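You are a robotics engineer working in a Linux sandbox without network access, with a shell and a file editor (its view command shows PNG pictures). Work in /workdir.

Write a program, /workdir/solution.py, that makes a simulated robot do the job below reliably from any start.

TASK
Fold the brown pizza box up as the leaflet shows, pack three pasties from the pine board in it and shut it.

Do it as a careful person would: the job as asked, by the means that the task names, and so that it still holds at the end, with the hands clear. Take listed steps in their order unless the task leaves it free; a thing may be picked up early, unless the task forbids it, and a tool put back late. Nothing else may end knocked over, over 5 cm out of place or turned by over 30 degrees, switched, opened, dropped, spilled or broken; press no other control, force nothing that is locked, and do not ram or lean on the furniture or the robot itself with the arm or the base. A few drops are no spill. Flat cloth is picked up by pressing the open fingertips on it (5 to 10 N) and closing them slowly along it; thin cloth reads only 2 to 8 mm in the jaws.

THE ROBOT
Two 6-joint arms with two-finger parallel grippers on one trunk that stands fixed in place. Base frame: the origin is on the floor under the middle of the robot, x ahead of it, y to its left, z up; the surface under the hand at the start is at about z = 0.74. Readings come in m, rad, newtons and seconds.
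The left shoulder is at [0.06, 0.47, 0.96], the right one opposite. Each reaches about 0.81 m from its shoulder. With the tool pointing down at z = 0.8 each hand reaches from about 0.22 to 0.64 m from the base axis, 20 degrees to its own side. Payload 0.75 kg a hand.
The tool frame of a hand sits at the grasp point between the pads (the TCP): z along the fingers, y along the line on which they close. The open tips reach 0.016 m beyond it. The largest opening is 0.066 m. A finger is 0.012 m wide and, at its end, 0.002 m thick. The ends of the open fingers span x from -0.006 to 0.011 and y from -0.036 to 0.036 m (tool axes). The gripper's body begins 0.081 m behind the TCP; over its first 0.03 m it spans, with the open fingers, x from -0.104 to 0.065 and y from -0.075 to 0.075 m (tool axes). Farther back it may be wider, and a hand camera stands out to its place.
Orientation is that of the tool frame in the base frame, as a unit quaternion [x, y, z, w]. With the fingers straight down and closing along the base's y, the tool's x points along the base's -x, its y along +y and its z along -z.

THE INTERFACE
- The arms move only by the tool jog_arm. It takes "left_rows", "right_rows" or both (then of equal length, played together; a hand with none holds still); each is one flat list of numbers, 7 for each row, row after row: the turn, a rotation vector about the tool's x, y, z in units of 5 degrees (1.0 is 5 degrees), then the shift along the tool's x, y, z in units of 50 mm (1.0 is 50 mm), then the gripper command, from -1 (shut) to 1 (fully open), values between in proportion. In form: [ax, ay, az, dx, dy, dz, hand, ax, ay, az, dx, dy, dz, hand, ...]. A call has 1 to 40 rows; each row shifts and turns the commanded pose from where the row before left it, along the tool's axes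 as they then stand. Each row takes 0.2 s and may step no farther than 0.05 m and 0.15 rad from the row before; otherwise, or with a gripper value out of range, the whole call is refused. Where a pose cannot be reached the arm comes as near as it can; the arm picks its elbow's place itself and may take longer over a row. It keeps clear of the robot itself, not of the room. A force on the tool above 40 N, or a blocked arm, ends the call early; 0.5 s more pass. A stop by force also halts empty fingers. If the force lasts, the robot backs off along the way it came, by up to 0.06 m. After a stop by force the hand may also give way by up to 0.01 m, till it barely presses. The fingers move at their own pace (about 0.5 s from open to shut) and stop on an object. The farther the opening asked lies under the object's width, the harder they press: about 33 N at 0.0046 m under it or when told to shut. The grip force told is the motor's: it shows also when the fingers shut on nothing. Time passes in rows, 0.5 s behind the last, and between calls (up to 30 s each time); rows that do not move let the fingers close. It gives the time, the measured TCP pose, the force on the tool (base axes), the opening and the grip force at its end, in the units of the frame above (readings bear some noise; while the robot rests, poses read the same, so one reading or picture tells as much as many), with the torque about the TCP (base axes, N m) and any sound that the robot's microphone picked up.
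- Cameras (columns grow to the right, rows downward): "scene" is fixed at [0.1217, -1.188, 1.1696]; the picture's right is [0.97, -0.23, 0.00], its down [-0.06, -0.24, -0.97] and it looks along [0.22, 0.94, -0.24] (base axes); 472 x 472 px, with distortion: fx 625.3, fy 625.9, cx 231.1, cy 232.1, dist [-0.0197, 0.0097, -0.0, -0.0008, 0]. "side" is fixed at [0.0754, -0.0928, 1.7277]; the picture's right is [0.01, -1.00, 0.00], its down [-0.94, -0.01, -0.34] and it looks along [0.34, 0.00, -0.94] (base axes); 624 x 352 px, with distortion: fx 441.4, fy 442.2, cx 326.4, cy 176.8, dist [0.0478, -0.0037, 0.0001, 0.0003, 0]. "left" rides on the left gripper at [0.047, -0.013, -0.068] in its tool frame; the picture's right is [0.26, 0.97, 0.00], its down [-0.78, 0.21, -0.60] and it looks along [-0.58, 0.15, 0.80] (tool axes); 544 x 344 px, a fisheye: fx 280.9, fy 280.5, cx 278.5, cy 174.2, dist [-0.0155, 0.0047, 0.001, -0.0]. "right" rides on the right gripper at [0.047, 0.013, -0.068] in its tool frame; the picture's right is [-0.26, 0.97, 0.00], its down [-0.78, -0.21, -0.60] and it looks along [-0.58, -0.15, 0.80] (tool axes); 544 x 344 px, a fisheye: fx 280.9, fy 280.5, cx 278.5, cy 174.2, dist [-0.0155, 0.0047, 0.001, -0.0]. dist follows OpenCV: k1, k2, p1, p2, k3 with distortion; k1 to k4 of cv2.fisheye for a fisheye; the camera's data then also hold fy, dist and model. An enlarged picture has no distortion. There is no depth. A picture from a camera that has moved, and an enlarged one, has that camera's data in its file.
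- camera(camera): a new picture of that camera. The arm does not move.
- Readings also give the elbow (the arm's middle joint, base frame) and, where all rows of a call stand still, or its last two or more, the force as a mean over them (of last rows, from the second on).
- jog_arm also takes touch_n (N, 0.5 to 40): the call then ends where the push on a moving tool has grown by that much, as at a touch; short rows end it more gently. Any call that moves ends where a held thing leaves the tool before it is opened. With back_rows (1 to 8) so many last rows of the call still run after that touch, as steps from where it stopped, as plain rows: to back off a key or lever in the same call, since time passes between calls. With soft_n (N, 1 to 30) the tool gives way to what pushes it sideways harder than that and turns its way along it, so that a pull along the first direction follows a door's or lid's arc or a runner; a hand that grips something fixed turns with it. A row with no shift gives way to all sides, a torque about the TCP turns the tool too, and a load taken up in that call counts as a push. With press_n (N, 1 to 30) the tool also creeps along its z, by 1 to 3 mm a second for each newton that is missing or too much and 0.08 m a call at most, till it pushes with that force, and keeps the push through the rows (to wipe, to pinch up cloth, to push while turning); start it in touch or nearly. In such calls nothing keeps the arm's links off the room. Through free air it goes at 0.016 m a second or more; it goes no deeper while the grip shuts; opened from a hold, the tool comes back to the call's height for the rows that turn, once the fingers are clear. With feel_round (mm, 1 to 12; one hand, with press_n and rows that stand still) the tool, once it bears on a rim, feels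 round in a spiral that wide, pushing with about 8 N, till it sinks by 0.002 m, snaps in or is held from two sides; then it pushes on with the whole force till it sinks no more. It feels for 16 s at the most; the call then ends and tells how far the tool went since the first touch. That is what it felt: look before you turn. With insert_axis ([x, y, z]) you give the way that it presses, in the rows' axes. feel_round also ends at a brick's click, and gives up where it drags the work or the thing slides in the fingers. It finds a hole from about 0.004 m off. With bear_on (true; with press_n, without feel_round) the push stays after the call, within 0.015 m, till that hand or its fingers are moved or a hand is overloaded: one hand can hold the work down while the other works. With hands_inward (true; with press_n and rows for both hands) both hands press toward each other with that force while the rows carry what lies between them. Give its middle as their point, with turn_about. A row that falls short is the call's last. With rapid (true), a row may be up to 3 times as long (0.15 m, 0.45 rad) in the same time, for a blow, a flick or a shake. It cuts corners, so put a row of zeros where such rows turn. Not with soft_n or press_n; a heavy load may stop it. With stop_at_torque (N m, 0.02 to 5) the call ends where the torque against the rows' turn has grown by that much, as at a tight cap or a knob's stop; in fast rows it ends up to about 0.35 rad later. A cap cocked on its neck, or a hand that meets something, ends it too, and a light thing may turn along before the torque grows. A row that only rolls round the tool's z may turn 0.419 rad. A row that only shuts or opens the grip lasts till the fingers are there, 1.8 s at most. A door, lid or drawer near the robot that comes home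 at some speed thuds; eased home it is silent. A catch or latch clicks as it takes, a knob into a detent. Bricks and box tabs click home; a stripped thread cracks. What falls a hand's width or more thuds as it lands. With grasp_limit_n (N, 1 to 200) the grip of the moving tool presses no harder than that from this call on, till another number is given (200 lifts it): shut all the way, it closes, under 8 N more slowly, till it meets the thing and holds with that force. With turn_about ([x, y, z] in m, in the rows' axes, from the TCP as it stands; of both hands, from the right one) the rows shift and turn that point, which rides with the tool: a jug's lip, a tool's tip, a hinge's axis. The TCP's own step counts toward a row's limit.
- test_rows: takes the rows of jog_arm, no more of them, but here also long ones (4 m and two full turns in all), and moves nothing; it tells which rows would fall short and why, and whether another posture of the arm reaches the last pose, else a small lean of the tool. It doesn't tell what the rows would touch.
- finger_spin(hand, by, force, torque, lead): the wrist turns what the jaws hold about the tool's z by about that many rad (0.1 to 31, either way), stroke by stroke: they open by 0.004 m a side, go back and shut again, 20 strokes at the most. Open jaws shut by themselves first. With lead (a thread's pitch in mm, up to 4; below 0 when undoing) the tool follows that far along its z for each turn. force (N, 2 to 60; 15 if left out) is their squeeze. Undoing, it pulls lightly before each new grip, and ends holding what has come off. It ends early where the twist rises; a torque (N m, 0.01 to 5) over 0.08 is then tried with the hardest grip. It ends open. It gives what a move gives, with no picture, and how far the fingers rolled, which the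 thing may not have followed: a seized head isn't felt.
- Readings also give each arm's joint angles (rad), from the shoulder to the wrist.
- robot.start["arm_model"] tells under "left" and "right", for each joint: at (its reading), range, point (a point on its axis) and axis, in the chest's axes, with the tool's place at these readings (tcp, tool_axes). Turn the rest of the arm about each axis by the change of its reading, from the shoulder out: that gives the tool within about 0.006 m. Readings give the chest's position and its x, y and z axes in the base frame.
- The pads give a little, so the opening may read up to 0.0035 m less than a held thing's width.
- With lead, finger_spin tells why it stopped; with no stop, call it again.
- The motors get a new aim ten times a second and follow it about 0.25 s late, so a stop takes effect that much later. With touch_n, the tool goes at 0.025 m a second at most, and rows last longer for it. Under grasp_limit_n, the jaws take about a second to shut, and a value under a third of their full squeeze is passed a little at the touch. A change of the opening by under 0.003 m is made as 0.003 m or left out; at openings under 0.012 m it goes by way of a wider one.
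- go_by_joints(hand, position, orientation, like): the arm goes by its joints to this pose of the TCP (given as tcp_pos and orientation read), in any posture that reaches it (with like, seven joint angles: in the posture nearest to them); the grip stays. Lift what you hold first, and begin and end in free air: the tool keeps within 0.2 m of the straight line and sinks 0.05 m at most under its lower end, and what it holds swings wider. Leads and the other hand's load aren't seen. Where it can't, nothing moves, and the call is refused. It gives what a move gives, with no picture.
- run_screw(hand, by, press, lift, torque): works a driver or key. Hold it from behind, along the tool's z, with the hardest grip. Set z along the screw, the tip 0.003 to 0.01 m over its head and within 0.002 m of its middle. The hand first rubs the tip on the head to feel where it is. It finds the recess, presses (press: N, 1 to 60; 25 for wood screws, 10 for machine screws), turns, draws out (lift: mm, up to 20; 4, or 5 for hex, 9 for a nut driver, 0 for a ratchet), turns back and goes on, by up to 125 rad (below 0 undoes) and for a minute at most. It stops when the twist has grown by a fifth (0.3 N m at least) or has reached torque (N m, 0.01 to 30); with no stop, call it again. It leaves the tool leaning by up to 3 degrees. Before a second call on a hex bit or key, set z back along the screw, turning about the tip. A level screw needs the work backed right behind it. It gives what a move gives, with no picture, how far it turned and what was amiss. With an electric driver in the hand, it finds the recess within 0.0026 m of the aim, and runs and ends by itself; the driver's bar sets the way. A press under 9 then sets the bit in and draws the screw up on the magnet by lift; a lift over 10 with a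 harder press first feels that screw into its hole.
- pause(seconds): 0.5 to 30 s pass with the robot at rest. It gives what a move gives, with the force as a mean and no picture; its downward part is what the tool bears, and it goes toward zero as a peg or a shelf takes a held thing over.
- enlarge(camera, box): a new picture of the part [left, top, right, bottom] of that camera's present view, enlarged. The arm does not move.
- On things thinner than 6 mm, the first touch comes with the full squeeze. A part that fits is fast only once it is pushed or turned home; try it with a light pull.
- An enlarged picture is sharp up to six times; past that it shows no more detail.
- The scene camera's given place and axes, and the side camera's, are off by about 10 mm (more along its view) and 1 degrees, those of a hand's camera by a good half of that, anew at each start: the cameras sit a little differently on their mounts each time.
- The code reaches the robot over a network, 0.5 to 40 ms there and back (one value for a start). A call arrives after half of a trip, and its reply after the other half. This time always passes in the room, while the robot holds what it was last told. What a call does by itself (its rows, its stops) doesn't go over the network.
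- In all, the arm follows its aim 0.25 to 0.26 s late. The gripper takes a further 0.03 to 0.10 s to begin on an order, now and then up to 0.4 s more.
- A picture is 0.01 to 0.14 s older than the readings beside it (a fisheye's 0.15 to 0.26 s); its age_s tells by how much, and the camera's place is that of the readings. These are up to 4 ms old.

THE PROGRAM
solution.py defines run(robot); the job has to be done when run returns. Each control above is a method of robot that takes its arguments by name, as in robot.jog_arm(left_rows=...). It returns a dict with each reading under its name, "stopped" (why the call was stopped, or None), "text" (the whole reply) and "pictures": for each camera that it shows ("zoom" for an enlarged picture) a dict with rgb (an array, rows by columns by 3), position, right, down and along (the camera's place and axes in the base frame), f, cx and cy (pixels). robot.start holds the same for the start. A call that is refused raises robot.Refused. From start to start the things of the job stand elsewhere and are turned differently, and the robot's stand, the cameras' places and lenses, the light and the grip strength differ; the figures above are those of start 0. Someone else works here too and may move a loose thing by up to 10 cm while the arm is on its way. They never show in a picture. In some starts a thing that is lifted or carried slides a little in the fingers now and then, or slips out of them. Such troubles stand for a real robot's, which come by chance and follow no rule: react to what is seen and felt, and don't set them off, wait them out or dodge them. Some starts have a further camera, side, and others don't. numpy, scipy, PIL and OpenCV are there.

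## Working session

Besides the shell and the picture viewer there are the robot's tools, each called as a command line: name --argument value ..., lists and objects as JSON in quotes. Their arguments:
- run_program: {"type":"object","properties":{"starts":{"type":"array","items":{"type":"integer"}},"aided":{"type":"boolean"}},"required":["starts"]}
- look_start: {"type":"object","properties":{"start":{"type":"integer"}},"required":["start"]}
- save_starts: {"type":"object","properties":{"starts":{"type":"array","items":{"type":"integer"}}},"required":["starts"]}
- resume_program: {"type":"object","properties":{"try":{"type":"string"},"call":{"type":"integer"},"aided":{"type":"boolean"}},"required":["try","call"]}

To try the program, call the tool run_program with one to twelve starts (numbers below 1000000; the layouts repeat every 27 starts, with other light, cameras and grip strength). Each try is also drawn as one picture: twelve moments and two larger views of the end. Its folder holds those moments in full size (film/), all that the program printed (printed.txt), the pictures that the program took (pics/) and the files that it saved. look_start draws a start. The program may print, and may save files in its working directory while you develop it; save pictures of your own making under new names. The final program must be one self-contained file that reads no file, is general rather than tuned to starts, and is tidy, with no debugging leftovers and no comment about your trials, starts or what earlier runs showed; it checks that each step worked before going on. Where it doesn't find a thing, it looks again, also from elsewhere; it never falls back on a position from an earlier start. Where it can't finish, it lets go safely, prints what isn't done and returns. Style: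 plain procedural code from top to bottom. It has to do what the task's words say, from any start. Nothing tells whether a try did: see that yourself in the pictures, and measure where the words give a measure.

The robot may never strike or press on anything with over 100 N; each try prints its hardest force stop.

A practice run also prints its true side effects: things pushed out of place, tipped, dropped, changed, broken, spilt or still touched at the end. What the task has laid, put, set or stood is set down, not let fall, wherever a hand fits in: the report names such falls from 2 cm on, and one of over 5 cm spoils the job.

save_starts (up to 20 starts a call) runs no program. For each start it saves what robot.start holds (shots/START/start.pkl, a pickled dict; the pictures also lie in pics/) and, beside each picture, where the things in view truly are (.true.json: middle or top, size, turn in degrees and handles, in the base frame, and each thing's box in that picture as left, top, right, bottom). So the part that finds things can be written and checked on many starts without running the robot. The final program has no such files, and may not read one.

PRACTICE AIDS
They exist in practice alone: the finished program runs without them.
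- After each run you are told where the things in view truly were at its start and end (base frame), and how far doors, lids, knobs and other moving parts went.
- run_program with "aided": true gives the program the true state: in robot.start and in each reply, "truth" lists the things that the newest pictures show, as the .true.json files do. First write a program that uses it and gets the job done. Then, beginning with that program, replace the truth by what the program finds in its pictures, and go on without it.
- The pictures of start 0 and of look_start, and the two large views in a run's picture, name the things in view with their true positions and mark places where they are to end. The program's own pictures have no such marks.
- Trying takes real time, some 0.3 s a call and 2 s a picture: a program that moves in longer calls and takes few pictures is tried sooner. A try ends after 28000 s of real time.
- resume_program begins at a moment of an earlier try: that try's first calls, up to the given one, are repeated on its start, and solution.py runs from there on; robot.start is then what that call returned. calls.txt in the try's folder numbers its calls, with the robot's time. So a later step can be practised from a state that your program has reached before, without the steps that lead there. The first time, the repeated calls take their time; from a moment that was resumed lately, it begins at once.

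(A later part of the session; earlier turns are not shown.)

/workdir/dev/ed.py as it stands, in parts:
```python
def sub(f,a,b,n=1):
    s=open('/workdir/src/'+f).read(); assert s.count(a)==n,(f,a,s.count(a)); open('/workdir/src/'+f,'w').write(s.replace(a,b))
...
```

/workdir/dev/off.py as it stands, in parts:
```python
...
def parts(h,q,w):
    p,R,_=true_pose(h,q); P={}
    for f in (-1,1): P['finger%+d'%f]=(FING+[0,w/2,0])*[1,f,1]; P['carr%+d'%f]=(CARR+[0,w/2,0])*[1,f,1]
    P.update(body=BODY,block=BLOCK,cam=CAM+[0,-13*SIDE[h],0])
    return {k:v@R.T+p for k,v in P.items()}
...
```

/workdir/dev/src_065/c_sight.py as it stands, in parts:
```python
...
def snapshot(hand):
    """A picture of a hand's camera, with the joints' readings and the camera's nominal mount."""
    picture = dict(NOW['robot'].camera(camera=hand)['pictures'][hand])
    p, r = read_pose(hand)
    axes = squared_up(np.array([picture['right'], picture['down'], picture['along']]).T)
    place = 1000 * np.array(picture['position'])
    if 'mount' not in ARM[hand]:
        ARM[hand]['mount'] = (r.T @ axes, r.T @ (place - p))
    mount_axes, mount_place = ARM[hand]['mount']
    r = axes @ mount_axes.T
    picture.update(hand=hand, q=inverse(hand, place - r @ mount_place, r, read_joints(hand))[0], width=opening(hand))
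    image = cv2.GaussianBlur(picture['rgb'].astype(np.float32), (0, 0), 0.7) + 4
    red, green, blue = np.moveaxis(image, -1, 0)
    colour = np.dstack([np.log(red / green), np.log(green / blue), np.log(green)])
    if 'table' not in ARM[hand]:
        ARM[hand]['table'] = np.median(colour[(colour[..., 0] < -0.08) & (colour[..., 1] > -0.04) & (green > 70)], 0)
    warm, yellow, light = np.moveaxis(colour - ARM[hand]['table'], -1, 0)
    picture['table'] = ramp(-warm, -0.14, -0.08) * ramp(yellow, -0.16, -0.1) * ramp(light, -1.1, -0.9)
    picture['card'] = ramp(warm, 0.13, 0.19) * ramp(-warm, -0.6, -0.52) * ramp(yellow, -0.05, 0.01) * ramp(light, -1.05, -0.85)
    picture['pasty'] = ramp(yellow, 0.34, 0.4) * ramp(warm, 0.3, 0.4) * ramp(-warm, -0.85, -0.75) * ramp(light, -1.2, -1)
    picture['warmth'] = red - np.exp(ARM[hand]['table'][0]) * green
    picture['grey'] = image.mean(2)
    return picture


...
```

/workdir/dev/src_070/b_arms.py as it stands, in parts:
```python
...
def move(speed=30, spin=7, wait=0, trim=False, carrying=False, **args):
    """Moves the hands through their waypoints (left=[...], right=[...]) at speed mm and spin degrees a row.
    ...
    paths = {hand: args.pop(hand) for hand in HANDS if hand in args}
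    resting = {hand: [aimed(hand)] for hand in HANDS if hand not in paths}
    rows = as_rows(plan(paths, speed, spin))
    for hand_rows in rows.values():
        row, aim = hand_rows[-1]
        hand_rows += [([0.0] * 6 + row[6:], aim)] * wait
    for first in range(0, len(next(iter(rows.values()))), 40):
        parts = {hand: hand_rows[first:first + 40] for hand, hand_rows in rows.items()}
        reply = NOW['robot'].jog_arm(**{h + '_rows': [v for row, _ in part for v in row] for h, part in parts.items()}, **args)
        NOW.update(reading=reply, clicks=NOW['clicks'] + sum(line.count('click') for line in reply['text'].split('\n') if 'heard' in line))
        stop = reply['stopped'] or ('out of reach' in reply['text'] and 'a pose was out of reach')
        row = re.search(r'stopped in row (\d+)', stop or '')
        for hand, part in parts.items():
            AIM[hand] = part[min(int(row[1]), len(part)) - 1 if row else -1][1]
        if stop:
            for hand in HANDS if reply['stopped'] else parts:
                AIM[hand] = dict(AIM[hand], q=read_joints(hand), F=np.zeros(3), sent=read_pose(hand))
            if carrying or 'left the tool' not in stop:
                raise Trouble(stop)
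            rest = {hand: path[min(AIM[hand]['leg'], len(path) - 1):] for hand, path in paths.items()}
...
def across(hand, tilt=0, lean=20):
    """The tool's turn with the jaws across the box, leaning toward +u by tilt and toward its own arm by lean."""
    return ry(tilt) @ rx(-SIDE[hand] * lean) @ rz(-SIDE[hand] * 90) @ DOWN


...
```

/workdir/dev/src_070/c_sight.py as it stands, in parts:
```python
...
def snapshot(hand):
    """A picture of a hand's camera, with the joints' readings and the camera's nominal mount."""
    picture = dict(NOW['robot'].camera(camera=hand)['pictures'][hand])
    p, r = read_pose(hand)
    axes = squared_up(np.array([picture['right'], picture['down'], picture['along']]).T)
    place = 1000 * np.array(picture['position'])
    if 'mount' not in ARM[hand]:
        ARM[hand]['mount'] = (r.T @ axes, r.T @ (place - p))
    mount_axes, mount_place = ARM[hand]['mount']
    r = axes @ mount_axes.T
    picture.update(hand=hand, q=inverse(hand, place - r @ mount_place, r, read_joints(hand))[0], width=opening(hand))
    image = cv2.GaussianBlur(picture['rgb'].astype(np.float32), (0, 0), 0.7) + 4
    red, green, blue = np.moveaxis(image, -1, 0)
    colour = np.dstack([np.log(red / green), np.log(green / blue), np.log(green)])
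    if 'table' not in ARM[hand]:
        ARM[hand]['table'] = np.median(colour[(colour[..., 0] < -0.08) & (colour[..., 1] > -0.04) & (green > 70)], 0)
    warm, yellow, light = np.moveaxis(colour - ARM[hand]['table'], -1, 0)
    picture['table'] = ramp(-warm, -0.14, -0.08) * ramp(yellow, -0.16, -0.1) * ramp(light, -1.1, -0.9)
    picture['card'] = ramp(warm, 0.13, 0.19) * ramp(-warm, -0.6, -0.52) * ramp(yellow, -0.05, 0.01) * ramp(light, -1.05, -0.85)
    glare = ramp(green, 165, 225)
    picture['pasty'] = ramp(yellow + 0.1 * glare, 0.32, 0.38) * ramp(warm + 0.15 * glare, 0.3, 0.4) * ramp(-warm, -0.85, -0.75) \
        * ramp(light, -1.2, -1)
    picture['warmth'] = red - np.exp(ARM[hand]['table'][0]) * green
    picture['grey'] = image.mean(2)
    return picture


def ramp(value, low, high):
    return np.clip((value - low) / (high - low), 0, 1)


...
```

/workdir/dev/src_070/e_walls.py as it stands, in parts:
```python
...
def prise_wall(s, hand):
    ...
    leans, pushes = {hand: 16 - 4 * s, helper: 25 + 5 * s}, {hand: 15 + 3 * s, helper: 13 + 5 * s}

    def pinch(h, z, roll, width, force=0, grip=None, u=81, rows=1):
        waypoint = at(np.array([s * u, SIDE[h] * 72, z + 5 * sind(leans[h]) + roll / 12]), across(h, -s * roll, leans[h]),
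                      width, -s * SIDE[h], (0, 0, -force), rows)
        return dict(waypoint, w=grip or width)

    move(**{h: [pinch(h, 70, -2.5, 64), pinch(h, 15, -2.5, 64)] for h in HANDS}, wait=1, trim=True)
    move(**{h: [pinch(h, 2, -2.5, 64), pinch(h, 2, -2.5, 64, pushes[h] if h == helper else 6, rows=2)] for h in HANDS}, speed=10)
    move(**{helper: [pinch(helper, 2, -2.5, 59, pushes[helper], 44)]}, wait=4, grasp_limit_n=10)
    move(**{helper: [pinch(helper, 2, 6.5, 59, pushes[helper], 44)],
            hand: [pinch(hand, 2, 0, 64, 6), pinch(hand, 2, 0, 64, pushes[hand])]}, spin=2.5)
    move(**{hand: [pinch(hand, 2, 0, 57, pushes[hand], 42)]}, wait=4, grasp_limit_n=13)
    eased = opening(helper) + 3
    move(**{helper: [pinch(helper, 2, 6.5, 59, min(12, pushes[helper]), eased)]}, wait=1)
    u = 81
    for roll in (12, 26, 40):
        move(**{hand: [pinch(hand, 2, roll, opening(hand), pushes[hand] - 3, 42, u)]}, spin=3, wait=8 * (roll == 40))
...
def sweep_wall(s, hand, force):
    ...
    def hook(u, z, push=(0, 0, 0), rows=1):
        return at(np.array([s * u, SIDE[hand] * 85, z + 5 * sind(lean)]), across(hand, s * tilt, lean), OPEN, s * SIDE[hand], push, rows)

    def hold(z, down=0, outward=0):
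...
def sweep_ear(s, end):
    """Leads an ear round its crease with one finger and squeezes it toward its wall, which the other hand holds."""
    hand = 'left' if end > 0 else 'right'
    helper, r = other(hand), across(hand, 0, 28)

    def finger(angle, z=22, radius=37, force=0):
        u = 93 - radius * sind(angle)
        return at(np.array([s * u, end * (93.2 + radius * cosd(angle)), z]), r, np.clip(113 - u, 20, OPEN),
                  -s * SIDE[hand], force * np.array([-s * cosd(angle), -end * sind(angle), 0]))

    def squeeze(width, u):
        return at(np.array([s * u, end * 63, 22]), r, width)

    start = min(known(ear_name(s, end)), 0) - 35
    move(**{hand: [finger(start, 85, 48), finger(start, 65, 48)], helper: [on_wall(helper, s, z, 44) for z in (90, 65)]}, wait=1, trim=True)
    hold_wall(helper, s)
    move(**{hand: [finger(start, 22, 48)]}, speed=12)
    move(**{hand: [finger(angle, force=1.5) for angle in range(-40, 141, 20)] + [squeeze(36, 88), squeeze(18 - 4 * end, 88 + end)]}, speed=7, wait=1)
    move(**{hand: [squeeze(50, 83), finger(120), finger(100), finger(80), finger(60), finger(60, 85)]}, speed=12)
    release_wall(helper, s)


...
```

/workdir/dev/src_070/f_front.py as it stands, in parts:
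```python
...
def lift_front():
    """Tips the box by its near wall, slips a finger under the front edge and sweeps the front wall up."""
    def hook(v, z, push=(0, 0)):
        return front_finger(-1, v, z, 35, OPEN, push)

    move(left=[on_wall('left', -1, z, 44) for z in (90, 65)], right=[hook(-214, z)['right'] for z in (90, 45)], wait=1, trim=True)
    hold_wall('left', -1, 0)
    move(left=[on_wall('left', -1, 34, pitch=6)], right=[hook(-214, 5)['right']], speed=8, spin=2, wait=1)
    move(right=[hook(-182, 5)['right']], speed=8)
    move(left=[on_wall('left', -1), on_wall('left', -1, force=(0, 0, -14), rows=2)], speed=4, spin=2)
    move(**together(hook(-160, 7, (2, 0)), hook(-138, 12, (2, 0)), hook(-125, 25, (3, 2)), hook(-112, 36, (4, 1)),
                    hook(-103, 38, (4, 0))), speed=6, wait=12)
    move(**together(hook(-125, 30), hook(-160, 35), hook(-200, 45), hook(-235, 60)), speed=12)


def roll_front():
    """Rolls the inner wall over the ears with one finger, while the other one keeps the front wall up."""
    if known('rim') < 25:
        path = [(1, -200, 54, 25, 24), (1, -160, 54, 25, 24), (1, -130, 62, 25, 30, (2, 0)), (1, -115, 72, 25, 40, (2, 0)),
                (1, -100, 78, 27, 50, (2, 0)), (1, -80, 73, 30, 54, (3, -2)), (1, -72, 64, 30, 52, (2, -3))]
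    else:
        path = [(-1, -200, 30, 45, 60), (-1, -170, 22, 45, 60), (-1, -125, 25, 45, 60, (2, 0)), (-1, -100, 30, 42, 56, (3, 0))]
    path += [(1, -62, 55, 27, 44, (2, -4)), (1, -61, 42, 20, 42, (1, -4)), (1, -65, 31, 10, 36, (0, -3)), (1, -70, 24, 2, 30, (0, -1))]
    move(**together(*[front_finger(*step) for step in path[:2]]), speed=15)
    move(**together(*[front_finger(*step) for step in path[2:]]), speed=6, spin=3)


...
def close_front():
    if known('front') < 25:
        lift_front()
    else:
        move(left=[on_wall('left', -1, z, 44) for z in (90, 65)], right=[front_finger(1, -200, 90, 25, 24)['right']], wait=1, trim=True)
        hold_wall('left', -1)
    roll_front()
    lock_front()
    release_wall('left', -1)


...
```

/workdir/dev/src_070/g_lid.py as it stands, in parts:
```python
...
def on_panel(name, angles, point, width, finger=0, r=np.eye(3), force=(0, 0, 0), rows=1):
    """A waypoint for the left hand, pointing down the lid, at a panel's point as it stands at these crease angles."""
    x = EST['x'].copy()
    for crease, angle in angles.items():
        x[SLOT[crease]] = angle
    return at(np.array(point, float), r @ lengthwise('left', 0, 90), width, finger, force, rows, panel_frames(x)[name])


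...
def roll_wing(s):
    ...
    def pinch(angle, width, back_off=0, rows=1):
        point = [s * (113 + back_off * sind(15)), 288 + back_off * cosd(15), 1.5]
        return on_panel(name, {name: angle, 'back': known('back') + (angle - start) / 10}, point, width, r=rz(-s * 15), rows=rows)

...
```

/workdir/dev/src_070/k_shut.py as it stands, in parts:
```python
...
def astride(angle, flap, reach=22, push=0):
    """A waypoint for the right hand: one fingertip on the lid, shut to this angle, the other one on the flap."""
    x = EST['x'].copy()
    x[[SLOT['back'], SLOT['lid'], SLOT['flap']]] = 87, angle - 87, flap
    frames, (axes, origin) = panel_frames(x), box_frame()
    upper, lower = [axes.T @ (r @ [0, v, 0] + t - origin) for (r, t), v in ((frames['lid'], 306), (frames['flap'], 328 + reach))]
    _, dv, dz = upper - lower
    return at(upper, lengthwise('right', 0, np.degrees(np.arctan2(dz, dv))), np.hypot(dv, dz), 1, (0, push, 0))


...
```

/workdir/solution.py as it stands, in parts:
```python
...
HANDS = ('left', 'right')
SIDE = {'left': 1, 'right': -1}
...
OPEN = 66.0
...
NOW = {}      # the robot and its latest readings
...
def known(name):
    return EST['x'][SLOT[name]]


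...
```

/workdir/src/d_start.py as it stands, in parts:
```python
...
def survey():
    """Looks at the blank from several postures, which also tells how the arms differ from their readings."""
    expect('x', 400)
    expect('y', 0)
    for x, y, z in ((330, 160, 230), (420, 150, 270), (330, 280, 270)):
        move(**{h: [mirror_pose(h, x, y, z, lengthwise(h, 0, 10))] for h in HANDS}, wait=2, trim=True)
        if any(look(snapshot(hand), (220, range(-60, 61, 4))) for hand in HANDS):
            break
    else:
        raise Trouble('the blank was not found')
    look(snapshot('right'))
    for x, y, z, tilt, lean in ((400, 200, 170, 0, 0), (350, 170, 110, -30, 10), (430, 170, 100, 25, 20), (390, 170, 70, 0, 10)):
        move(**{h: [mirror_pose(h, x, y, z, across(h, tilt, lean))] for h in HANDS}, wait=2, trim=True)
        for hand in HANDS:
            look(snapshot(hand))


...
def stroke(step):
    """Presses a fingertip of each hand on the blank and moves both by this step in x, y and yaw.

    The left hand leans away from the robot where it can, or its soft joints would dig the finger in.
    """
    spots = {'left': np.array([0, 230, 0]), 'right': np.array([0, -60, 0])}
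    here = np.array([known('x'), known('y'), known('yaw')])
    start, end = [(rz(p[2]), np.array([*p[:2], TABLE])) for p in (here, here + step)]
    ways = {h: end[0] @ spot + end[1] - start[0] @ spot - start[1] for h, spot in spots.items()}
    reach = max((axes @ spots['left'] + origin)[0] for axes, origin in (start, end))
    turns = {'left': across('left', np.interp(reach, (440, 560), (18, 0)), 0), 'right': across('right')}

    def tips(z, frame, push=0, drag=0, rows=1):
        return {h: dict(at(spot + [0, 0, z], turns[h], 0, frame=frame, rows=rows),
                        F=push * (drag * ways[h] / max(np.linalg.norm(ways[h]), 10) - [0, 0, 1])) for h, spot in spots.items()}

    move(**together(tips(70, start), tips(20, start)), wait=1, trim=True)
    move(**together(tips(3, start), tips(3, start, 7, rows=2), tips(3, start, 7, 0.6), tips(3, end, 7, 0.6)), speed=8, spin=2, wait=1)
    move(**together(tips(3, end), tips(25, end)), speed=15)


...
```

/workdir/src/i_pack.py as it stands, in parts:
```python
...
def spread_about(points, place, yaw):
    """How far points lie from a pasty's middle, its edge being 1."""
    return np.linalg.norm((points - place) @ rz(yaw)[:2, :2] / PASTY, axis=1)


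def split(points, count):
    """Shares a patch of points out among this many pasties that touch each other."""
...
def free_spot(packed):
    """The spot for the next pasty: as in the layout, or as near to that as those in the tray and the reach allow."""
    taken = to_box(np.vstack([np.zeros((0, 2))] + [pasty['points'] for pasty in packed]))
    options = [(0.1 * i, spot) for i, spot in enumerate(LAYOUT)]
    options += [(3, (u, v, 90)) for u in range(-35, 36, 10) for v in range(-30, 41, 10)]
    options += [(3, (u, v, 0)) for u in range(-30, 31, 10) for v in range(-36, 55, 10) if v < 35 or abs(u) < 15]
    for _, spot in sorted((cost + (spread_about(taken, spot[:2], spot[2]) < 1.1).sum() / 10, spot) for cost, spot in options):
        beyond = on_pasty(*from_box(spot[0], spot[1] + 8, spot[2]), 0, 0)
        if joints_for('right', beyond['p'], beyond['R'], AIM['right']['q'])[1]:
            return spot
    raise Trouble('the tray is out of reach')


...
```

```bash
cd /workdir; python - <<'E'
import sys,ast,glob; sys.path.insert(0,'dev')
from ed import *
before=open('solution.py').read()
sub('b_arms.py',"""        reply = NOW['robot'].jog_arm(**{h + '_rows': [v for row, _ in part for v in row] for h, part in parts.items()}, **args)
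        NOW.update(reading=reply, clicks=NOW['clicks'] + sum(line.count('click') for line in reply['text'].split('\\n') if 'heard' in line))
""","""        flat = {hand + '_rows': [v for row, _ in part for v in row] for hand, part in parts.items()}
        reply = NOW['reading'] = NOW['robot'].jog_arm(**flat, **args)
        NOW['clicks'] += sum(line.count('click') for line in reply['text'].split('\\n') if 'heard' in line)
""")
sub('c_sight.py',"""ramp(yellow, -0.05, 0.01) * ramp(light, -1.05, -0.85)""","""ramp(yellow, -0.05, 0.01) \\
        * ramp(light, -1.05, -0.85)""")
sub('c_sight.py',""" * ramp(-warm, -0.85, -0.75) \\
        * ramp(light, -1.2, -1)""",""" \\
        * ramp(-warm, -0.85, -0.75) * ramp(light, -1.2, -1)""")
sub('d_start.py',"(350, 170, 110, -30, 10), (430,","(350, 170, 110, -30, 10),\n                                (430,")
sub('d_start.py',"- [0, 0, 1])) for h, spot in spots.items()}","- [0, 0, 1]))\n                for h, spot in spots.items()}")
sub('d_start.py',"tips(3, end, 7, 0.6)), speed=8","tips(3, end, 7, 0.6)),\n         speed=8")
sub('e_walls.py',"else 6, rows=2)] for h in HANDS}, speed=10)","else 6, rows=2)]\n            for h in HANDS}, speed=10)")
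sub('e_walls.py',"across(hand, s * tilt, lean), OPEN, s * SIDE","across(hand, s * tilt, lean),\n                  OPEN, s * SIDE")
sub('e_walls.py',"finger(start, 65, 48)], helper:","finger(start, 65, 48)],\n            helper:")
sub('e_walls.py',"""    move(**{hand: [finger(angle, force=1.5) for angle in range(-40, 141, 20)] + [squeeze(36, 88),""","""    arc = [finger(angle, force=1.5) for angle in range(-40, 141, 20)]
    move(**{hand: arc + [squeeze(36, 88),""")
sub('f_front.py',"for z in (90, 65)], right=[hook(-214","for z in (90, 65)],\n         right=[hook(-214")
sub('f_front.py',"(-1, -125, 25, 45, 60, (2, 0)), (-1, -100","(-1, -125, 25, 45, 60, (2, 0)),\n                (-1, -100")
sub('f_front.py',"(1, -65, 31, 10, 36, (0, -3)), (1, -70","(1, -65, 31, 10, 36, (0, -3)),\n             (1, -70")
sub('f_front.py',"for z in (90, 65)], right=[front_finger","for z in (90, 65)],\n             right=[front_finger")
sub('g_lid.py',"""        return on_panel(name, {name: angle, 'back': known('back') + (angle - start) / 10}, point,""","""        angles = {name: angle, 'back': known('back') + (angle - start) / 10}
        return on_panel(name, angles, point,""")
sub('i_pack.py',"""    for _, spot in sorted((cost + (spread_about(taken, spot[:2], spot[2]) < 1.1).sum() / 10, spot) for cost, spot in options):
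""","""    options = [(cost + (spread_about(taken, spot[:2], spot[2]) < 1.1).sum() / 10, spot) for cost, spot in options]
    for _, spot in sorted(options):
""")
sub('k_shut.py',"+ t - origin) for (r, t), v in","+ t - origin)\n                    for (r, t), v in")
E
cat src/[a-y]_*.py > solution.py; python -m py_compile solution.py && awk 'length>125' solution.py | wc -l; cp solution.py dev/solution_073.py
```

```text
0
```

run_program --starts '[19,20,21,22,23,24,25,26,127,128,129,130]'

```text
start 19: the program ran to its end; ended at 683 s after 343 calls; force stops 0; side effects: none; picture: runs/073_start19/film.png
truly, at the start (base frame, m): brown pizza box middle [0.432, 0.007, 0.741], turned -12.0 degrees; pasty middle [0.449, -0.332, 0.764], turned -86.0 degrees; brown pizza box inside top [0.432, 0.009, 0.743], turned -12.0 degrees; pasty middle [0.37, -0.345, 0.764], turned -75.0 degrees; pasty middle [0.528, -0.319, 0.764], turned -78.0 degrees; brown pizza box left side middle [0.319, 0.032, 0.741], turned to 0.0 degrees (shut 90.0, open 0.0); brown pizza box left back ear middle [0.345, 0.149, 0.741], turned to 0.0 degrees (shut 90.0, open 0.0); brown pizza box left front ear middle [0.293, -0.088, 0.741], turned to -0.0 degrees (shut 90.0, open 0.0); brown pizza box front wall middle [0.407, -0.111, 0.741], turned to -0.0 degrees (shut 90.0, open 0.0); brown pizza box back wall middle [0.458, 0.125, 0.741], turned to -0.0 degrees (shut 90.0, open 0.0); pine board middle [0.449, -0.332, 0.746], turned -81.0 degrees; brown pizza box wall top middle [0.401, -0.137, 0.741], turned to -0.0 degrees (shut 90.0, open 0.0); brown pizza box inner wall middle [0.395, -0.164, 0.741], turned to 0.0 degrees (shut 90.0, open 0.0); brown pizza box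 right side middle [0.545, -0.017, 0.741], turned to 0.0 degrees (shut 90.0, open 0.0); brown pizza box right back ear middle [0.57, 0.101, 0.741], turned to 0.0 degrees (shut 90.0, open 0.0); brown pizza box right front ear middle [0.519, -0.137, 0.741], turned to -0.0 degrees (shut 90.0, open 0.0)
truly, at the end (base frame, m): brown pizza box middle [0.372, -0.052, 0.741], turned -1.0 degrees; pasty middle [0.375, 0.004, 0.755], turned 179.0 degrees; brown pizza box inside top [0.372, -0.051, 0.743], turned -1.0 degrees; pasty middle [0.337, -0.08, 0.755], turned -90.0 degrees; pasty middle [0.405, -0.082, 0.755], turned -90.0 degrees; brown pizza box wall top middle [0.371, -0.146, 0.79], turned to 89.2 degrees (shut 90.0, open 0.0); brown pizza box lid flap middle [0.371, -0.138, 0.769], turned to 86.8 degrees (shut 90.0, open 0.0); brown pizza box front wall middle [0.37, -0.149, 0.766], turned to 89.4 degrees (shut 90.0, open 0.0); brown pizza box inner wall middle [0.371, -0.142, 0.766], turned to 89.9 degrees (shut 90.0, open 0.0); brown pizza box left front ear middle [0.308, -0.145, 0.766], turned to 89.6 degrees (shut 90.0, open 0.0); brown pizza box right front ear middle [0.433, -0.147, 0.766], turned to 89.6 degrees (shut 90.0, open 0.0); brown pizza box lid middle [0.372, -0.045, 0.789], turned to 92.9 degrees (shut 90.0, open 0.0); brown pizza box left lid wing middle [0.286, -0.047, 0.77], turned to 94.9 degrees (shut 90.0, open 0.0); brown pizza box left side middle [0.28, -0.051, 0.766], turned to 89.2 degrees (shut 90.0, open 0.0); brown pizza box right lid wing middle [0.457, -0.05, 0.77], turned to 94.8 degrees (shut 90.0, open 0.0); brown pizza box right side middle [0.464, -0.054, 0.766], turned to 89.2 degrees (shut 90.0, open 0.0)
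truly, parts that move: brown pizza box left side turns from 90 (shut) to 0 (open) degrees: 0 at the start, 0 to 145.7 on the way, 89.2 at the end; brown pizza box left back ear turns from 90 (shut) to 0 (open) degrees: 0 at the start, -26.6 to 167.4 on the way, 89.4 at the end; brown pizza box left front ear turns from 90 (shut) to 0 (open) degrees: -0 at the start, -24 to 157.5 on the way, 89.6 at the end; brown pizza box front wall turns from 90 (shut) to 0 (open) degrees: -0 at the start, -0 to 90.5 on the way, 89.4 at the end; brown pizza box back wall turns from 90 (shut) to 0 (open) degrees: -0 at the start, -0.4 to 90.5 on the way, 87.4 at the end; brown pizza box wall top turns from 90 (shut) to 0 (open) degrees: -0 at the start, -0 to 97.4 on the way, 89.2 at the end; brown pizza box inner wall turns from 90 (shut) to 0 (open) degrees: 0 at the start, 0 to 113.9 on the way, 89.9 at the end; brown pizza box right side turns from 90 (shut) to 0 (open) degrees: 0 at the start, 0 to 142 on the way, 89.2 at the end
The box is folded, packed and shut.

start 20: the program ran to its end; ended at 649 s after 322 calls; force stops 0; side effects: none; picture: runs/073_start20/film.png
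truly, at the start (base frame, m): brown pizza box middle [0.4, 0.013, 0.741], turned -13.0 degrees; pasty middle [0.313, -0.337, 0.764], turned -82.0 degrees; brown pizza box inside top [0.4, 0.015, 0.743], turned -13.0 degrees; pasty middle [0.393, -0.335, 0.764], turned -93.0 degrees; pasty middle [0.473, -0.333, 0.764], turned -85.0 degrees; brown pizza box left side middle [0.287, 0.039, 0.741], turned to 0.0 degrees (shut 90.0, open 0.0); brown pizza box back wall middle [0.426, 0.131, 0.741], turned to -0.0 degrees (shut 90.0, open 0.0); brown pizza box left back ear middle [0.314, 0.156, 0.741], turned to 0.0 degrees (shut 90.0, open 0.0); brown pizza box front wall middle [0.373, -0.105, 0.741], turned to -0.0 degrees (shut 90.0, open 0.0); brown pizza box left front ear middle [0.26, -0.081, 0.741], turned to -0.0 degrees (shut 90.0, open 0.0); pine board middle [0.393, -0.335, 0.746], turned -88.0 degrees; brown pizza box wall top middle [0.367, -0.131, 0.741], turned to -0.0 degrees (shut 90.0, open 0.0); brown pizza box right side middle [0.513, -0.012, 0.741], turned to 0.0 degrees (shut 90.0, open 0.0); brown pizza box inner wall middle [0.361, -0.158, 0.741], turned to 0.0 degrees (shut 90.0, open 0.0); brown pizza box right back ear middle [0.539, 0.105, 0.741], turned to 0.0 degrees (shut 90.0, open 0.0); brown pizza box right front ear middle [0.485, -0.132, 0.741], turned to -0.0 degrees (shut 90.0, open 0.0)
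truly, at the end (base frame, m): brown pizza box middle [0.374, -0.052, 0.741], turned 0.0 degrees; pasty middle [0.375, 0.004, 0.755], turned -180.0 degrees; brown pizza box inside top [0.374, -0.05, 0.743], turned 0.0 degrees; pasty middle [0.341, -0.078, 0.755], turned -91.0 degrees; pasty middle [0.406, -0.082, 0.755], turned -90.0 degrees; brown pizza box wall top middle [0.373, -0.145, 0.79], turned to 89.6 degrees (shut 90.0, open 0.0); brown pizza box lid flap middle [0.374, -0.137, 0.77], turned to 87.1 degrees (shut 90.0, open 0.0); brown pizza box front wall middle [0.373, -0.149, 0.766], turned to 89.4 degrees (shut 90.0, open 0.0); brown pizza box inner wall middle [0.373, -0.141, 0.766], turned to 89.5 degrees (shut 90.0, open 0.0); brown pizza box left front ear middle [0.311, -0.145, 0.766], turned to 89.6 degrees (shut 90.0, open 0.0); brown pizza box right front ear middle [0.436, -0.145, 0.766], turned to 89.6 degrees (shut 90.0, open 0.0); brown pizza box lid middle [0.374, -0.045, 0.79], turned to 92.5 degrees (shut 90.0, open 0.0); brown pizza box left lid wing middle [0.289, -0.047, 0.771], turned to 94.9 degrees (shut 90.0, open 0.0); brown pizza box left side middle [0.282, -0.051, 0.766], turned to 89.2 degrees (shut 90.0, open 0.0); brown pizza box right lid wing middle [0.459, -0.048, 0.771], turned to 95.4 degrees (shut 90.0, open 0.0); brown pizza box right side middle [0.466, -0.052, 0.766], turned to 89.2 degrees (shut 90.0, open 0.0)
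truly, parts that move: brown pizza box left side turns from 90 (shut) to 0 (open) degrees: 0 at the start, 0 to 146.9 on the way, 89.2 at the end; brown pizza box back wall turns from 90 (shut) to 0 (open) degrees: -0 at the start, -0.4 to 90.5 on the way, 87.4 at the end; brown pizza box left back ear turns from 90 (shut) to 0 (open) degrees: 0 at the start, -28.5 to 166.1 on the way, 89.4 at the end; brown pizza box front wall turns from 90 (shut) to 0 (open) degrees: -0 at the start, -0 to 90.5 on the way, 89.4 at the end; brown pizza box left front ear turns from 90 (shut) to 0 (open) degrees: -0 at the start, -27.9 to 155.9 on the way, 89.6 at the end; brown pizza box wall top turns from 90 (shut) to 0 (open) degrees: -0 at the start, -0 to 97 on the way, 89.6 at the end; brown pizza box right side turns from 90 (shut) to 0 (open) degrees: 0 at the start, 0 to 139.7 on the way, 89.2 at the end; brown pizza box inner wall turns from 90 (shut) to 0 (open) degrees: 0 at the start, 0 to 113.9 on the way, 89.5 at the end
The box is folded, packed and shut.

start 21: the program ran to its end; ended at 671 s after 349 calls; force stops 0; side effects: none; picture: runs/073_start21/film.png
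truly, at the start (base frame, m): brown pizza box middle [0.42, 0.001, 0.741], turned 2.0 degrees; pasty middle [0.396, -0.36, 0.764], turned -114.0 degrees; brown pizza box inside top [0.42, 0.002, 0.743], turned 2.0 degrees; pasty middle [0.321, -0.333, 0.764], turned -103.0 degrees; pasty middle [0.472, -0.386, 0.764], turned -106.0 degrees; brown pizza box left side middle [0.304, -0.003, 0.741], turned to 0.0 degrees (shut 90.0, open 0.0); brown pizza box left front ear middle [0.308, -0.125, 0.741], turned to -0.0 degrees (shut 90.0, open 0.0); pine board middle [0.396, -0.36, 0.746], turned -109.0 degrees; brown pizza box left back ear middle [0.301, 0.118, 0.741], turned to 0.0 degrees (shut 90.0, open 0.0); brown pizza box front wall middle [0.423, -0.12, 0.741], turned to -0.0 degrees (shut 90.0, open 0.0); brown pizza box back wall middle [0.416, 0.121, 0.741], turned to -0.0 degrees (shut 90.0, open 0.0); brown pizza box wall top middle [0.424, -0.147, 0.741], turned to -0.0 degrees (shut 90.0, open 0.0); brown pizza box inner wall middle [0.425, -0.174, 0.741], turned to 0.0 degrees (shut 90.0, open 0.0); brown pizza box right side middle [0.535, 0.004, 0.741], turned to 0.0 degrees (shut 90.0, open 0.0); brown pizza box left lid wing middle [0.307, 0.237, 0.741], turned to 0.0 degrees (shut 90.0, open 0.0); brown pizza box right front ear middle [0.539, -0.118, 0.741], turned to -0.0 degrees (shut 90.0, open 0.0)
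truly, at the end (base frame, m): brown pizza box middle [0.38, -0.055, 0.741], turned -1.0 degrees; pasty middle [0.379, 0.002, 0.755], turned 180.0 degrees; brown pizza box inside top [0.38, -0.054, 0.743], turned -1.0 degrees; pasty middle [0.346, -0.076, 0.755], turned -91.0 degrees; pasty middle [0.411, -0.073, 0.755], turned -90.0 degrees; brown pizza box wall top middle [0.379, -0.149, 0.79], turned to 90.1 degrees (shut 90.0, open 0.0); brown pizza box front wall middle [0.379, -0.152, 0.766], turned to 89.4 degrees (shut 90.0, open 0.0); brown pizza box lid flap middle [0.379, -0.141, 0.768], turned to 86.6 degrees (shut 90.0, open 0.0); brown pizza box inner wall middle [0.379, -0.145, 0.766], turned to 89.1 degrees (shut 90.0, open 0.0); brown pizza box left front ear middle [0.317, -0.148, 0.766], turned to 89.6 degrees (shut 90.0, open 0.0); brown pizza box right front ear middle [0.442, -0.149, 0.766], turned to 89.6 degrees (shut 90.0, open 0.0); brown pizza box lid middle [0.38, -0.048, 0.789], turned to 93.1 degrees (shut 90.0, open 0.0); brown pizza box left lid wing middle [0.295, -0.051, 0.77], turned to 95.4 degrees (shut 90.0, open 0.0); brown pizza box left side middle [0.288, -0.054, 0.766], turned to 89.3 degrees (shut 90.0, open 0.0); brown pizza box right lid wing middle [0.465, -0.052, 0.77], turned to 95.3 degrees (shut 90.0, open 0.0); brown pizza box right side middle [0.472, -0.056, 0.766], turned to 89.3 degrees (shut 90.0, open 0.0)
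truly, parts that move: brown pizza box left side turns from 90 (shut) to 0 (open) degrees: 0 at the start, 0 to 145.9 on the way, 89.3 at the end; brown pizza box left front ear turns from 90 (shut) to 0 (open) degrees: -0 at the start, -26.9 to 156.6 on the way, 89.6 at the end; brown pizza box left back ear turns from 90 (shut) to 0 (open) degrees: 0 at the start, -27 to 164.8 on the way, 89.4 at the end; brown pizza box front wall turns from 90 (shut) to 0 (open) degrees: -0 at the start, -0 to 90.5 on the way, 89.4 at the end; brown pizza box back wall turns from 90 (shut) to 0 (open) degrees: -0 at the start, -0.5 to 90.5 on the way, 87.4 at the end; brown pizza box wall top turns from 90 (shut) to 0 (open) degrees: -0 at the start, -0 to 97.5 on the way, 90.1 at the end; brown pizza box inner wall turns from 90 (shut) to 0 (open) degrees: 0 at the start, 0 to 111 on the way, 89.1 at the end; brown pizza box right side turns from 90 (shut) to 0 (open) degrees: 0 at the start, 0 to 141.4 on the way, 89.3 at the end
carry_pasty: stopped in row 9 (right hand): the held thing left the tool; the commanded pose is now the measured one
The box is folded, packed and shut.

start 22: the program ran to its end; ended at 688 s after 351 calls; force stops 0; side effects: none; picture: runs/073_start22/film.png
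truly, at the start (base frame, m): brown pizza box middle [0.422, 0.022, 0.741], turned 34.0 degrees; pasty middle [0.496, -0.321, 0.764], turned -70.0 degrees; brown pizza box inside top [0.421, 0.024, 0.743], turned 34.0 degrees; pasty middle [0.344, -0.369, 0.764], turned -67.0 degrees; pasty middle [0.42, -0.345, 0.764], turned -78.0 degrees; brown pizza box left side middle [0.326, -0.042, 0.741], turned to 0.0 degrees (shut 90.0, open 0.0); brown pizza box back wall middle [0.355, 0.123, 0.741], turned to -0.0 degrees (shut 90.0, open 0.0); brown pizza box left back ear middle [0.259, 0.059, 0.741], turned to 0.0 degrees (shut 90.0, open 0.0); pine board middle [0.42, -0.345, 0.746], turned -73.0 degrees; brown pizza box right side middle [0.518, 0.087, 0.741], turned to 0.0 degrees (shut 90.0, open 0.0); brown pizza box front wall middle [0.489, -0.078, 0.741], turned to -0.0 degrees (shut 90.0, open 0.0); brown pizza box left front ear middle [0.394, -0.143, 0.741], turned to -0.0 degrees (shut 90.0, open 0.0); brown pizza box right back ear middle [0.451, 0.187, 0.741], turned to 0.0 degrees (shut 90.0, open 0.0); brown pizza box lid middle [0.291, 0.219, 0.741], turned to 0.0 degrees (shut 90.0, open 0.0); brown pizza box left lid wing middle [0.201, 0.163, 0.741], turned to 0.0 degrees (shut 90.0, open 0.0); brown pizza box wall top middle [0.504, -0.101, 0.741], turned to -0.0 degrees (shut 90.0, open 0.0)
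truly, at the end (base frame, m): brown pizza box middle [0.374, -0.049, 0.741], turned 1.0 degrees; pasty middle [0.368, 0.006, 0.755], turned -178.0 degrees; brown pizza box inside top [0.374, -0.048, 0.743], turned 1.0 degrees; pasty middle [0.34, -0.076, 0.755], turned -88.0 degrees; pasty middle [0.404, -0.077, 0.755], turned -88.0 degrees; brown pizza box wall top middle [0.375, -0.143, 0.79], turned to 89.2 degrees (shut 90.0, open 0.0); brown pizza box lid flap middle [0.375, -0.135, 0.771], turned to 87.2 degrees (shut 90.0, open 0.0); brown pizza box front wall middle [0.375, -0.146, 0.766], turned to 89.4 degrees (shut 90.0, open 0.0); brown pizza box inner wall middle [0.375, -0.139, 0.766], turned to 89.9 degrees (shut 90.0, open 0.0); brown pizza box left front ear middle [0.313, -0.144, 0.766], turned to 89.6 degrees (shut 90.0, open 0.0); brown pizza box right front ear middle [0.438, -0.142, 0.766], turned to 89.6 degrees (shut 90.0, open 0.0); brown pizza box lid middle [0.374, -0.042, 0.79], turned to 92.4 degrees (shut 90.0, open 0.0); brown pizza box left lid wing middle [0.29, -0.047, 0.771], turned to 98.8 degrees (shut 90.0, open 0.0); brown pizza box left side middle [0.282, -0.05, 0.766], turned to 89.2 degrees (shut 90.0, open 0.0); brown pizza box right lid wing middle [0.459, -0.044, 0.771], turned to 94.6 degrees (shut 90.0, open 0.0); brown pizza box right side middle [0.466, -0.048, 0.766], turned to 89.2 degrees (shut 90.0, open 0.0)
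truly, parts that move: brown pizza box left side turns from 90 (shut) to 0 (open) degrees: 0 at the start, 0 to 144 on the way, 89.2 at the end; brown pizza box back wall turns from 90 (shut) to 0 (open) degrees: -0 at the start, -0.4 to 90.5 on the way, 87.4 at the end; brown pizza box left back ear turns from 90 (shut) to 0 (open) degrees: 0 at the start, -21.8 to 169.8 on the way, 89.4 at the end; brown pizza box right side turns from 90 (shut) to 0 (open) degrees: 0 at the start, 0 to 141 on the way, 89.2 at the end; brown pizza box front wall turns from 90 (shut) to 0 (open) degrees: -0 at the start, -0 to 90.5 on the way, 89.4 at the end; brown pizza box left front ear turns from 90 (shut) to 0 (open) degrees: -0 at the start, -21.8 to 152 on the way, 89.6 at the end; brown pizza box right back ear turns from 90 (shut) to 0 (open) degrees: 0 at the start, -13.5 to 167.9 on the way, 89.4 at the end; brown pizza box lid turns from 90 (shut) to 0 (open) degrees: 0 at the start, -2.9 to 92.4 on the way, 92.4 at the end
squeeze_wing: the near wing is not in the jaws
carry_pasty: stopped in row 5 (right hand): the held thing left the tool; the commanded pose is now the measured one
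The box is folded, packed and shut.

start 23: the program ran to its end; ended at 726 s after 362 calls; force stops 1, the hardest at 40 N; side effects: pasty broken; picture: runs/073_start23/film.png
truly, at the start (base frame, m): brown pizza box middle [0.338, -0.041, 0.741], turned 13.0 degrees; pasty middle [0.398, -0.307, 0.764], turned -90.0 degrees; brown pizza box inside top [0.337, -0.039, 0.743], turned 13.0 degrees; pasty middle [0.477, -0.3, 0.764], turned -82.0 degrees; pasty middle [0.318, -0.314, 0.764], turned -79.0 degrees; brown pizza box left side middle [0.225, -0.067, 0.741], turned to 0.0 degrees (shut 90.0, open 0.0); brown pizza box back wall middle [0.31, 0.077, 0.741], turned to -0.0 degrees (shut 90.0, open 0.0); brown pizza box left back ear middle [0.198, 0.05, 0.741], turned to 0.0 degrees (shut 90.0, open 0.0); pine board middle [0.398, -0.307, 0.746], turned -85.0 degrees; brown pizza box front wall middle [0.365, -0.159, 0.741], turned to -0.0 degrees (shut 90.0, open 0.0); brown pizza box left front ear middle [0.253, -0.187, 0.741], turned to -0.0 degrees (shut 90.0, open 0.0); brown pizza box right side middle [0.45, -0.015, 0.741], turned to 0.0 degrees (shut 90.0, open 0.0); brown pizza box wall top middle [0.371, -0.185, 0.741], turned to -0.0 degrees (shut 90.0, open 0.0); brown pizza box right back ear middle [0.423, 0.102, 0.741], turned to 0.0 degrees (shut 90.0, open 0.0); brown pizza box inner wall middle [0.377, -0.212, 0.741], turned to 0.0 degrees (shut 90.0, open 0.0); brown pizza box right front ear middle [0.478, -0.134, 0.741], turned to -0.0 degrees (shut 90.0, open 0.0)
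truly, at the end (base frame, m): brown pizza box middle [0.381, -0.046, 0.741], turned -1.0 degrees; pasty middle [0.373, 0.013, 0.755], turned 177.0 degrees; brown pizza box inside top [0.381, -0.044, 0.743], turned -1.0 degrees; pasty middle [0.345, -0.072, 0.755], turned -92.0 degrees; pasty middle [0.411, -0.072, 0.753], turned -90.0 degrees; brown pizza box wall top middle [0.38, -0.139, 0.79], turned to 90.3 degrees (shut 90.0, open 0.0); brown pizza box lid flap middle [0.38, -0.131, 0.77], turned to 87.1 degrees (shut 90.0, open 0.0); brown pizza box front wall middle [0.38, -0.142, 0.766], turned to 89.4 degrees (shut 90.0, open 0.0); brown pizza box inner wall middle [0.38, -0.135, 0.766], turned to 88.8 degrees (shut 90.0, open 0.0); brown pizza box left front ear middle [0.317, -0.138, 0.766], turned to 89.6 degrees (shut 90.0, open 0.0); brown pizza box right front ear middle [0.443, -0.14, 0.766], turned to 89.6 degrees (shut 90.0, open 0.0); brown pizza box lid middle [0.381, -0.039, 0.79], turned to 92.4 degrees (shut 90.0, open 0.0); brown pizza box left lid wing middle [0.296, -0.041, 0.771], turned to 95.3 degrees (shut 90.0, open 0.0); brown pizza box left side middle [0.289, -0.045, 0.766], turned to 89.3 degrees (shut 90.0, open 0.0); pine board middle [0.397, -0.307, 0.746], turned -85.0 degrees; brown pizza box right lid wing middle [0.466, -0.043, 0.771], turned to 95.7 degrees (shut 90.0, open 0.0)
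truly, parts that move: brown pizza box left side turns from 90 (shut) to 0 (open) degrees: 0 at the start, 0 to 147.2 on the way, 89.3 at the end; brown pizza box back wall turns from 90 (shut) to 0 (open) degrees: -0 at the start, -0.4 to 90.5 on the way, 87.4 at the end; brown pizza box left back ear turns from 90 (shut) to 0 (open) degrees: 0 at the start, -29.8 to 168.7 on the way, 89.4 at the end; brown pizza box front wall turns from 90 (shut) to 0 (open) degrees: -0 at the start, -0 to 90.6 on the way, 89.4 at the end; brown pizza box left front ear turns from 90 (shut) to 0 (open) degrees: -0 at the start, -27.9 to 153.5 on the way, 89.6 at the end; brown pizza box right side turns from 90 (shut) to 0 (open) degrees: 0 at the start, 0 to 141.1 on the way, 89.2 at the end; brown pizza box wall top turns from 90 (shut) to 0 (open) degrees: -0 at the start, -0 to 98 on the way, 90.3 at the end; brown pizza box right back ear turns from 90 (shut) to 0 (open) degrees: 0 at the start, -13.7 to 168.8 on the way, 89.4 at the end
carry_pasty: stopped in row 1 (right hand): the force on the tool passed its limit at 40 N (the readings are from after the stop); the commanded pose is now the measured one
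The box is folded, packed and shut.

start 24: the program ran to its end; ended at 692 s after 356 calls; force stops 0; side effects: none; picture: runs/073_start24/film.png
truly, at the start (base frame, m): brown pizza box middle [0.438, -0.01, 0.741], turned 21.0 degrees; pasty middle [0.498, -0.332, 0.764], turned -91.0 degrees; brown pizza box inside top [0.438, -0.009, 0.743], turned 21.0 degrees; pasty middle [0.418, -0.326, 0.764], turned -99.0 degrees; pasty middle [0.338, -0.321, 0.764], turned -88.0 degrees; brown pizza box left side middle [0.33, -0.053, 0.741], turned to 0.0 degrees (shut 90.0, open 0.0); brown pizza box left back ear middle [0.287, 0.059, 0.741], turned to 0.0 degrees (shut 90.0, open 0.0); brown pizza box back wall middle [0.394, 0.102, 0.741], turned to -0.0 degrees (shut 90.0, open 0.0); brown pizza box left front ear middle [0.375, -0.167, 0.741], turned to -0.0 degrees (shut 90.0, open 0.0); brown pizza box left lid wing middle [0.252, 0.174, 0.741], turned to 0.0 degrees (shut 90.0, open 0.0); pine board middle [0.418, -0.326, 0.746], turned -94.0 degrees; brown pizza box front wall middle [0.482, -0.123, 0.741], turned to -0.0 degrees (shut 90.0, open 0.0); brown pizza box lid middle [0.352, 0.21, 0.741], turned to 0.0 degrees (shut 90.0, open 0.0); brown pizza box wall top middle [0.492, -0.148, 0.741], turned to -0.0 degrees (shut 90.0, open 0.0); brown pizza box right side middle [0.546, 0.032, 0.741], turned to 0.0 degrees (shut 90.0, open 0.0); brown pizza box right back ear middle [0.502, 0.144, 0.741], turned to 0.0 degrees (shut 90.0, open 0.0)
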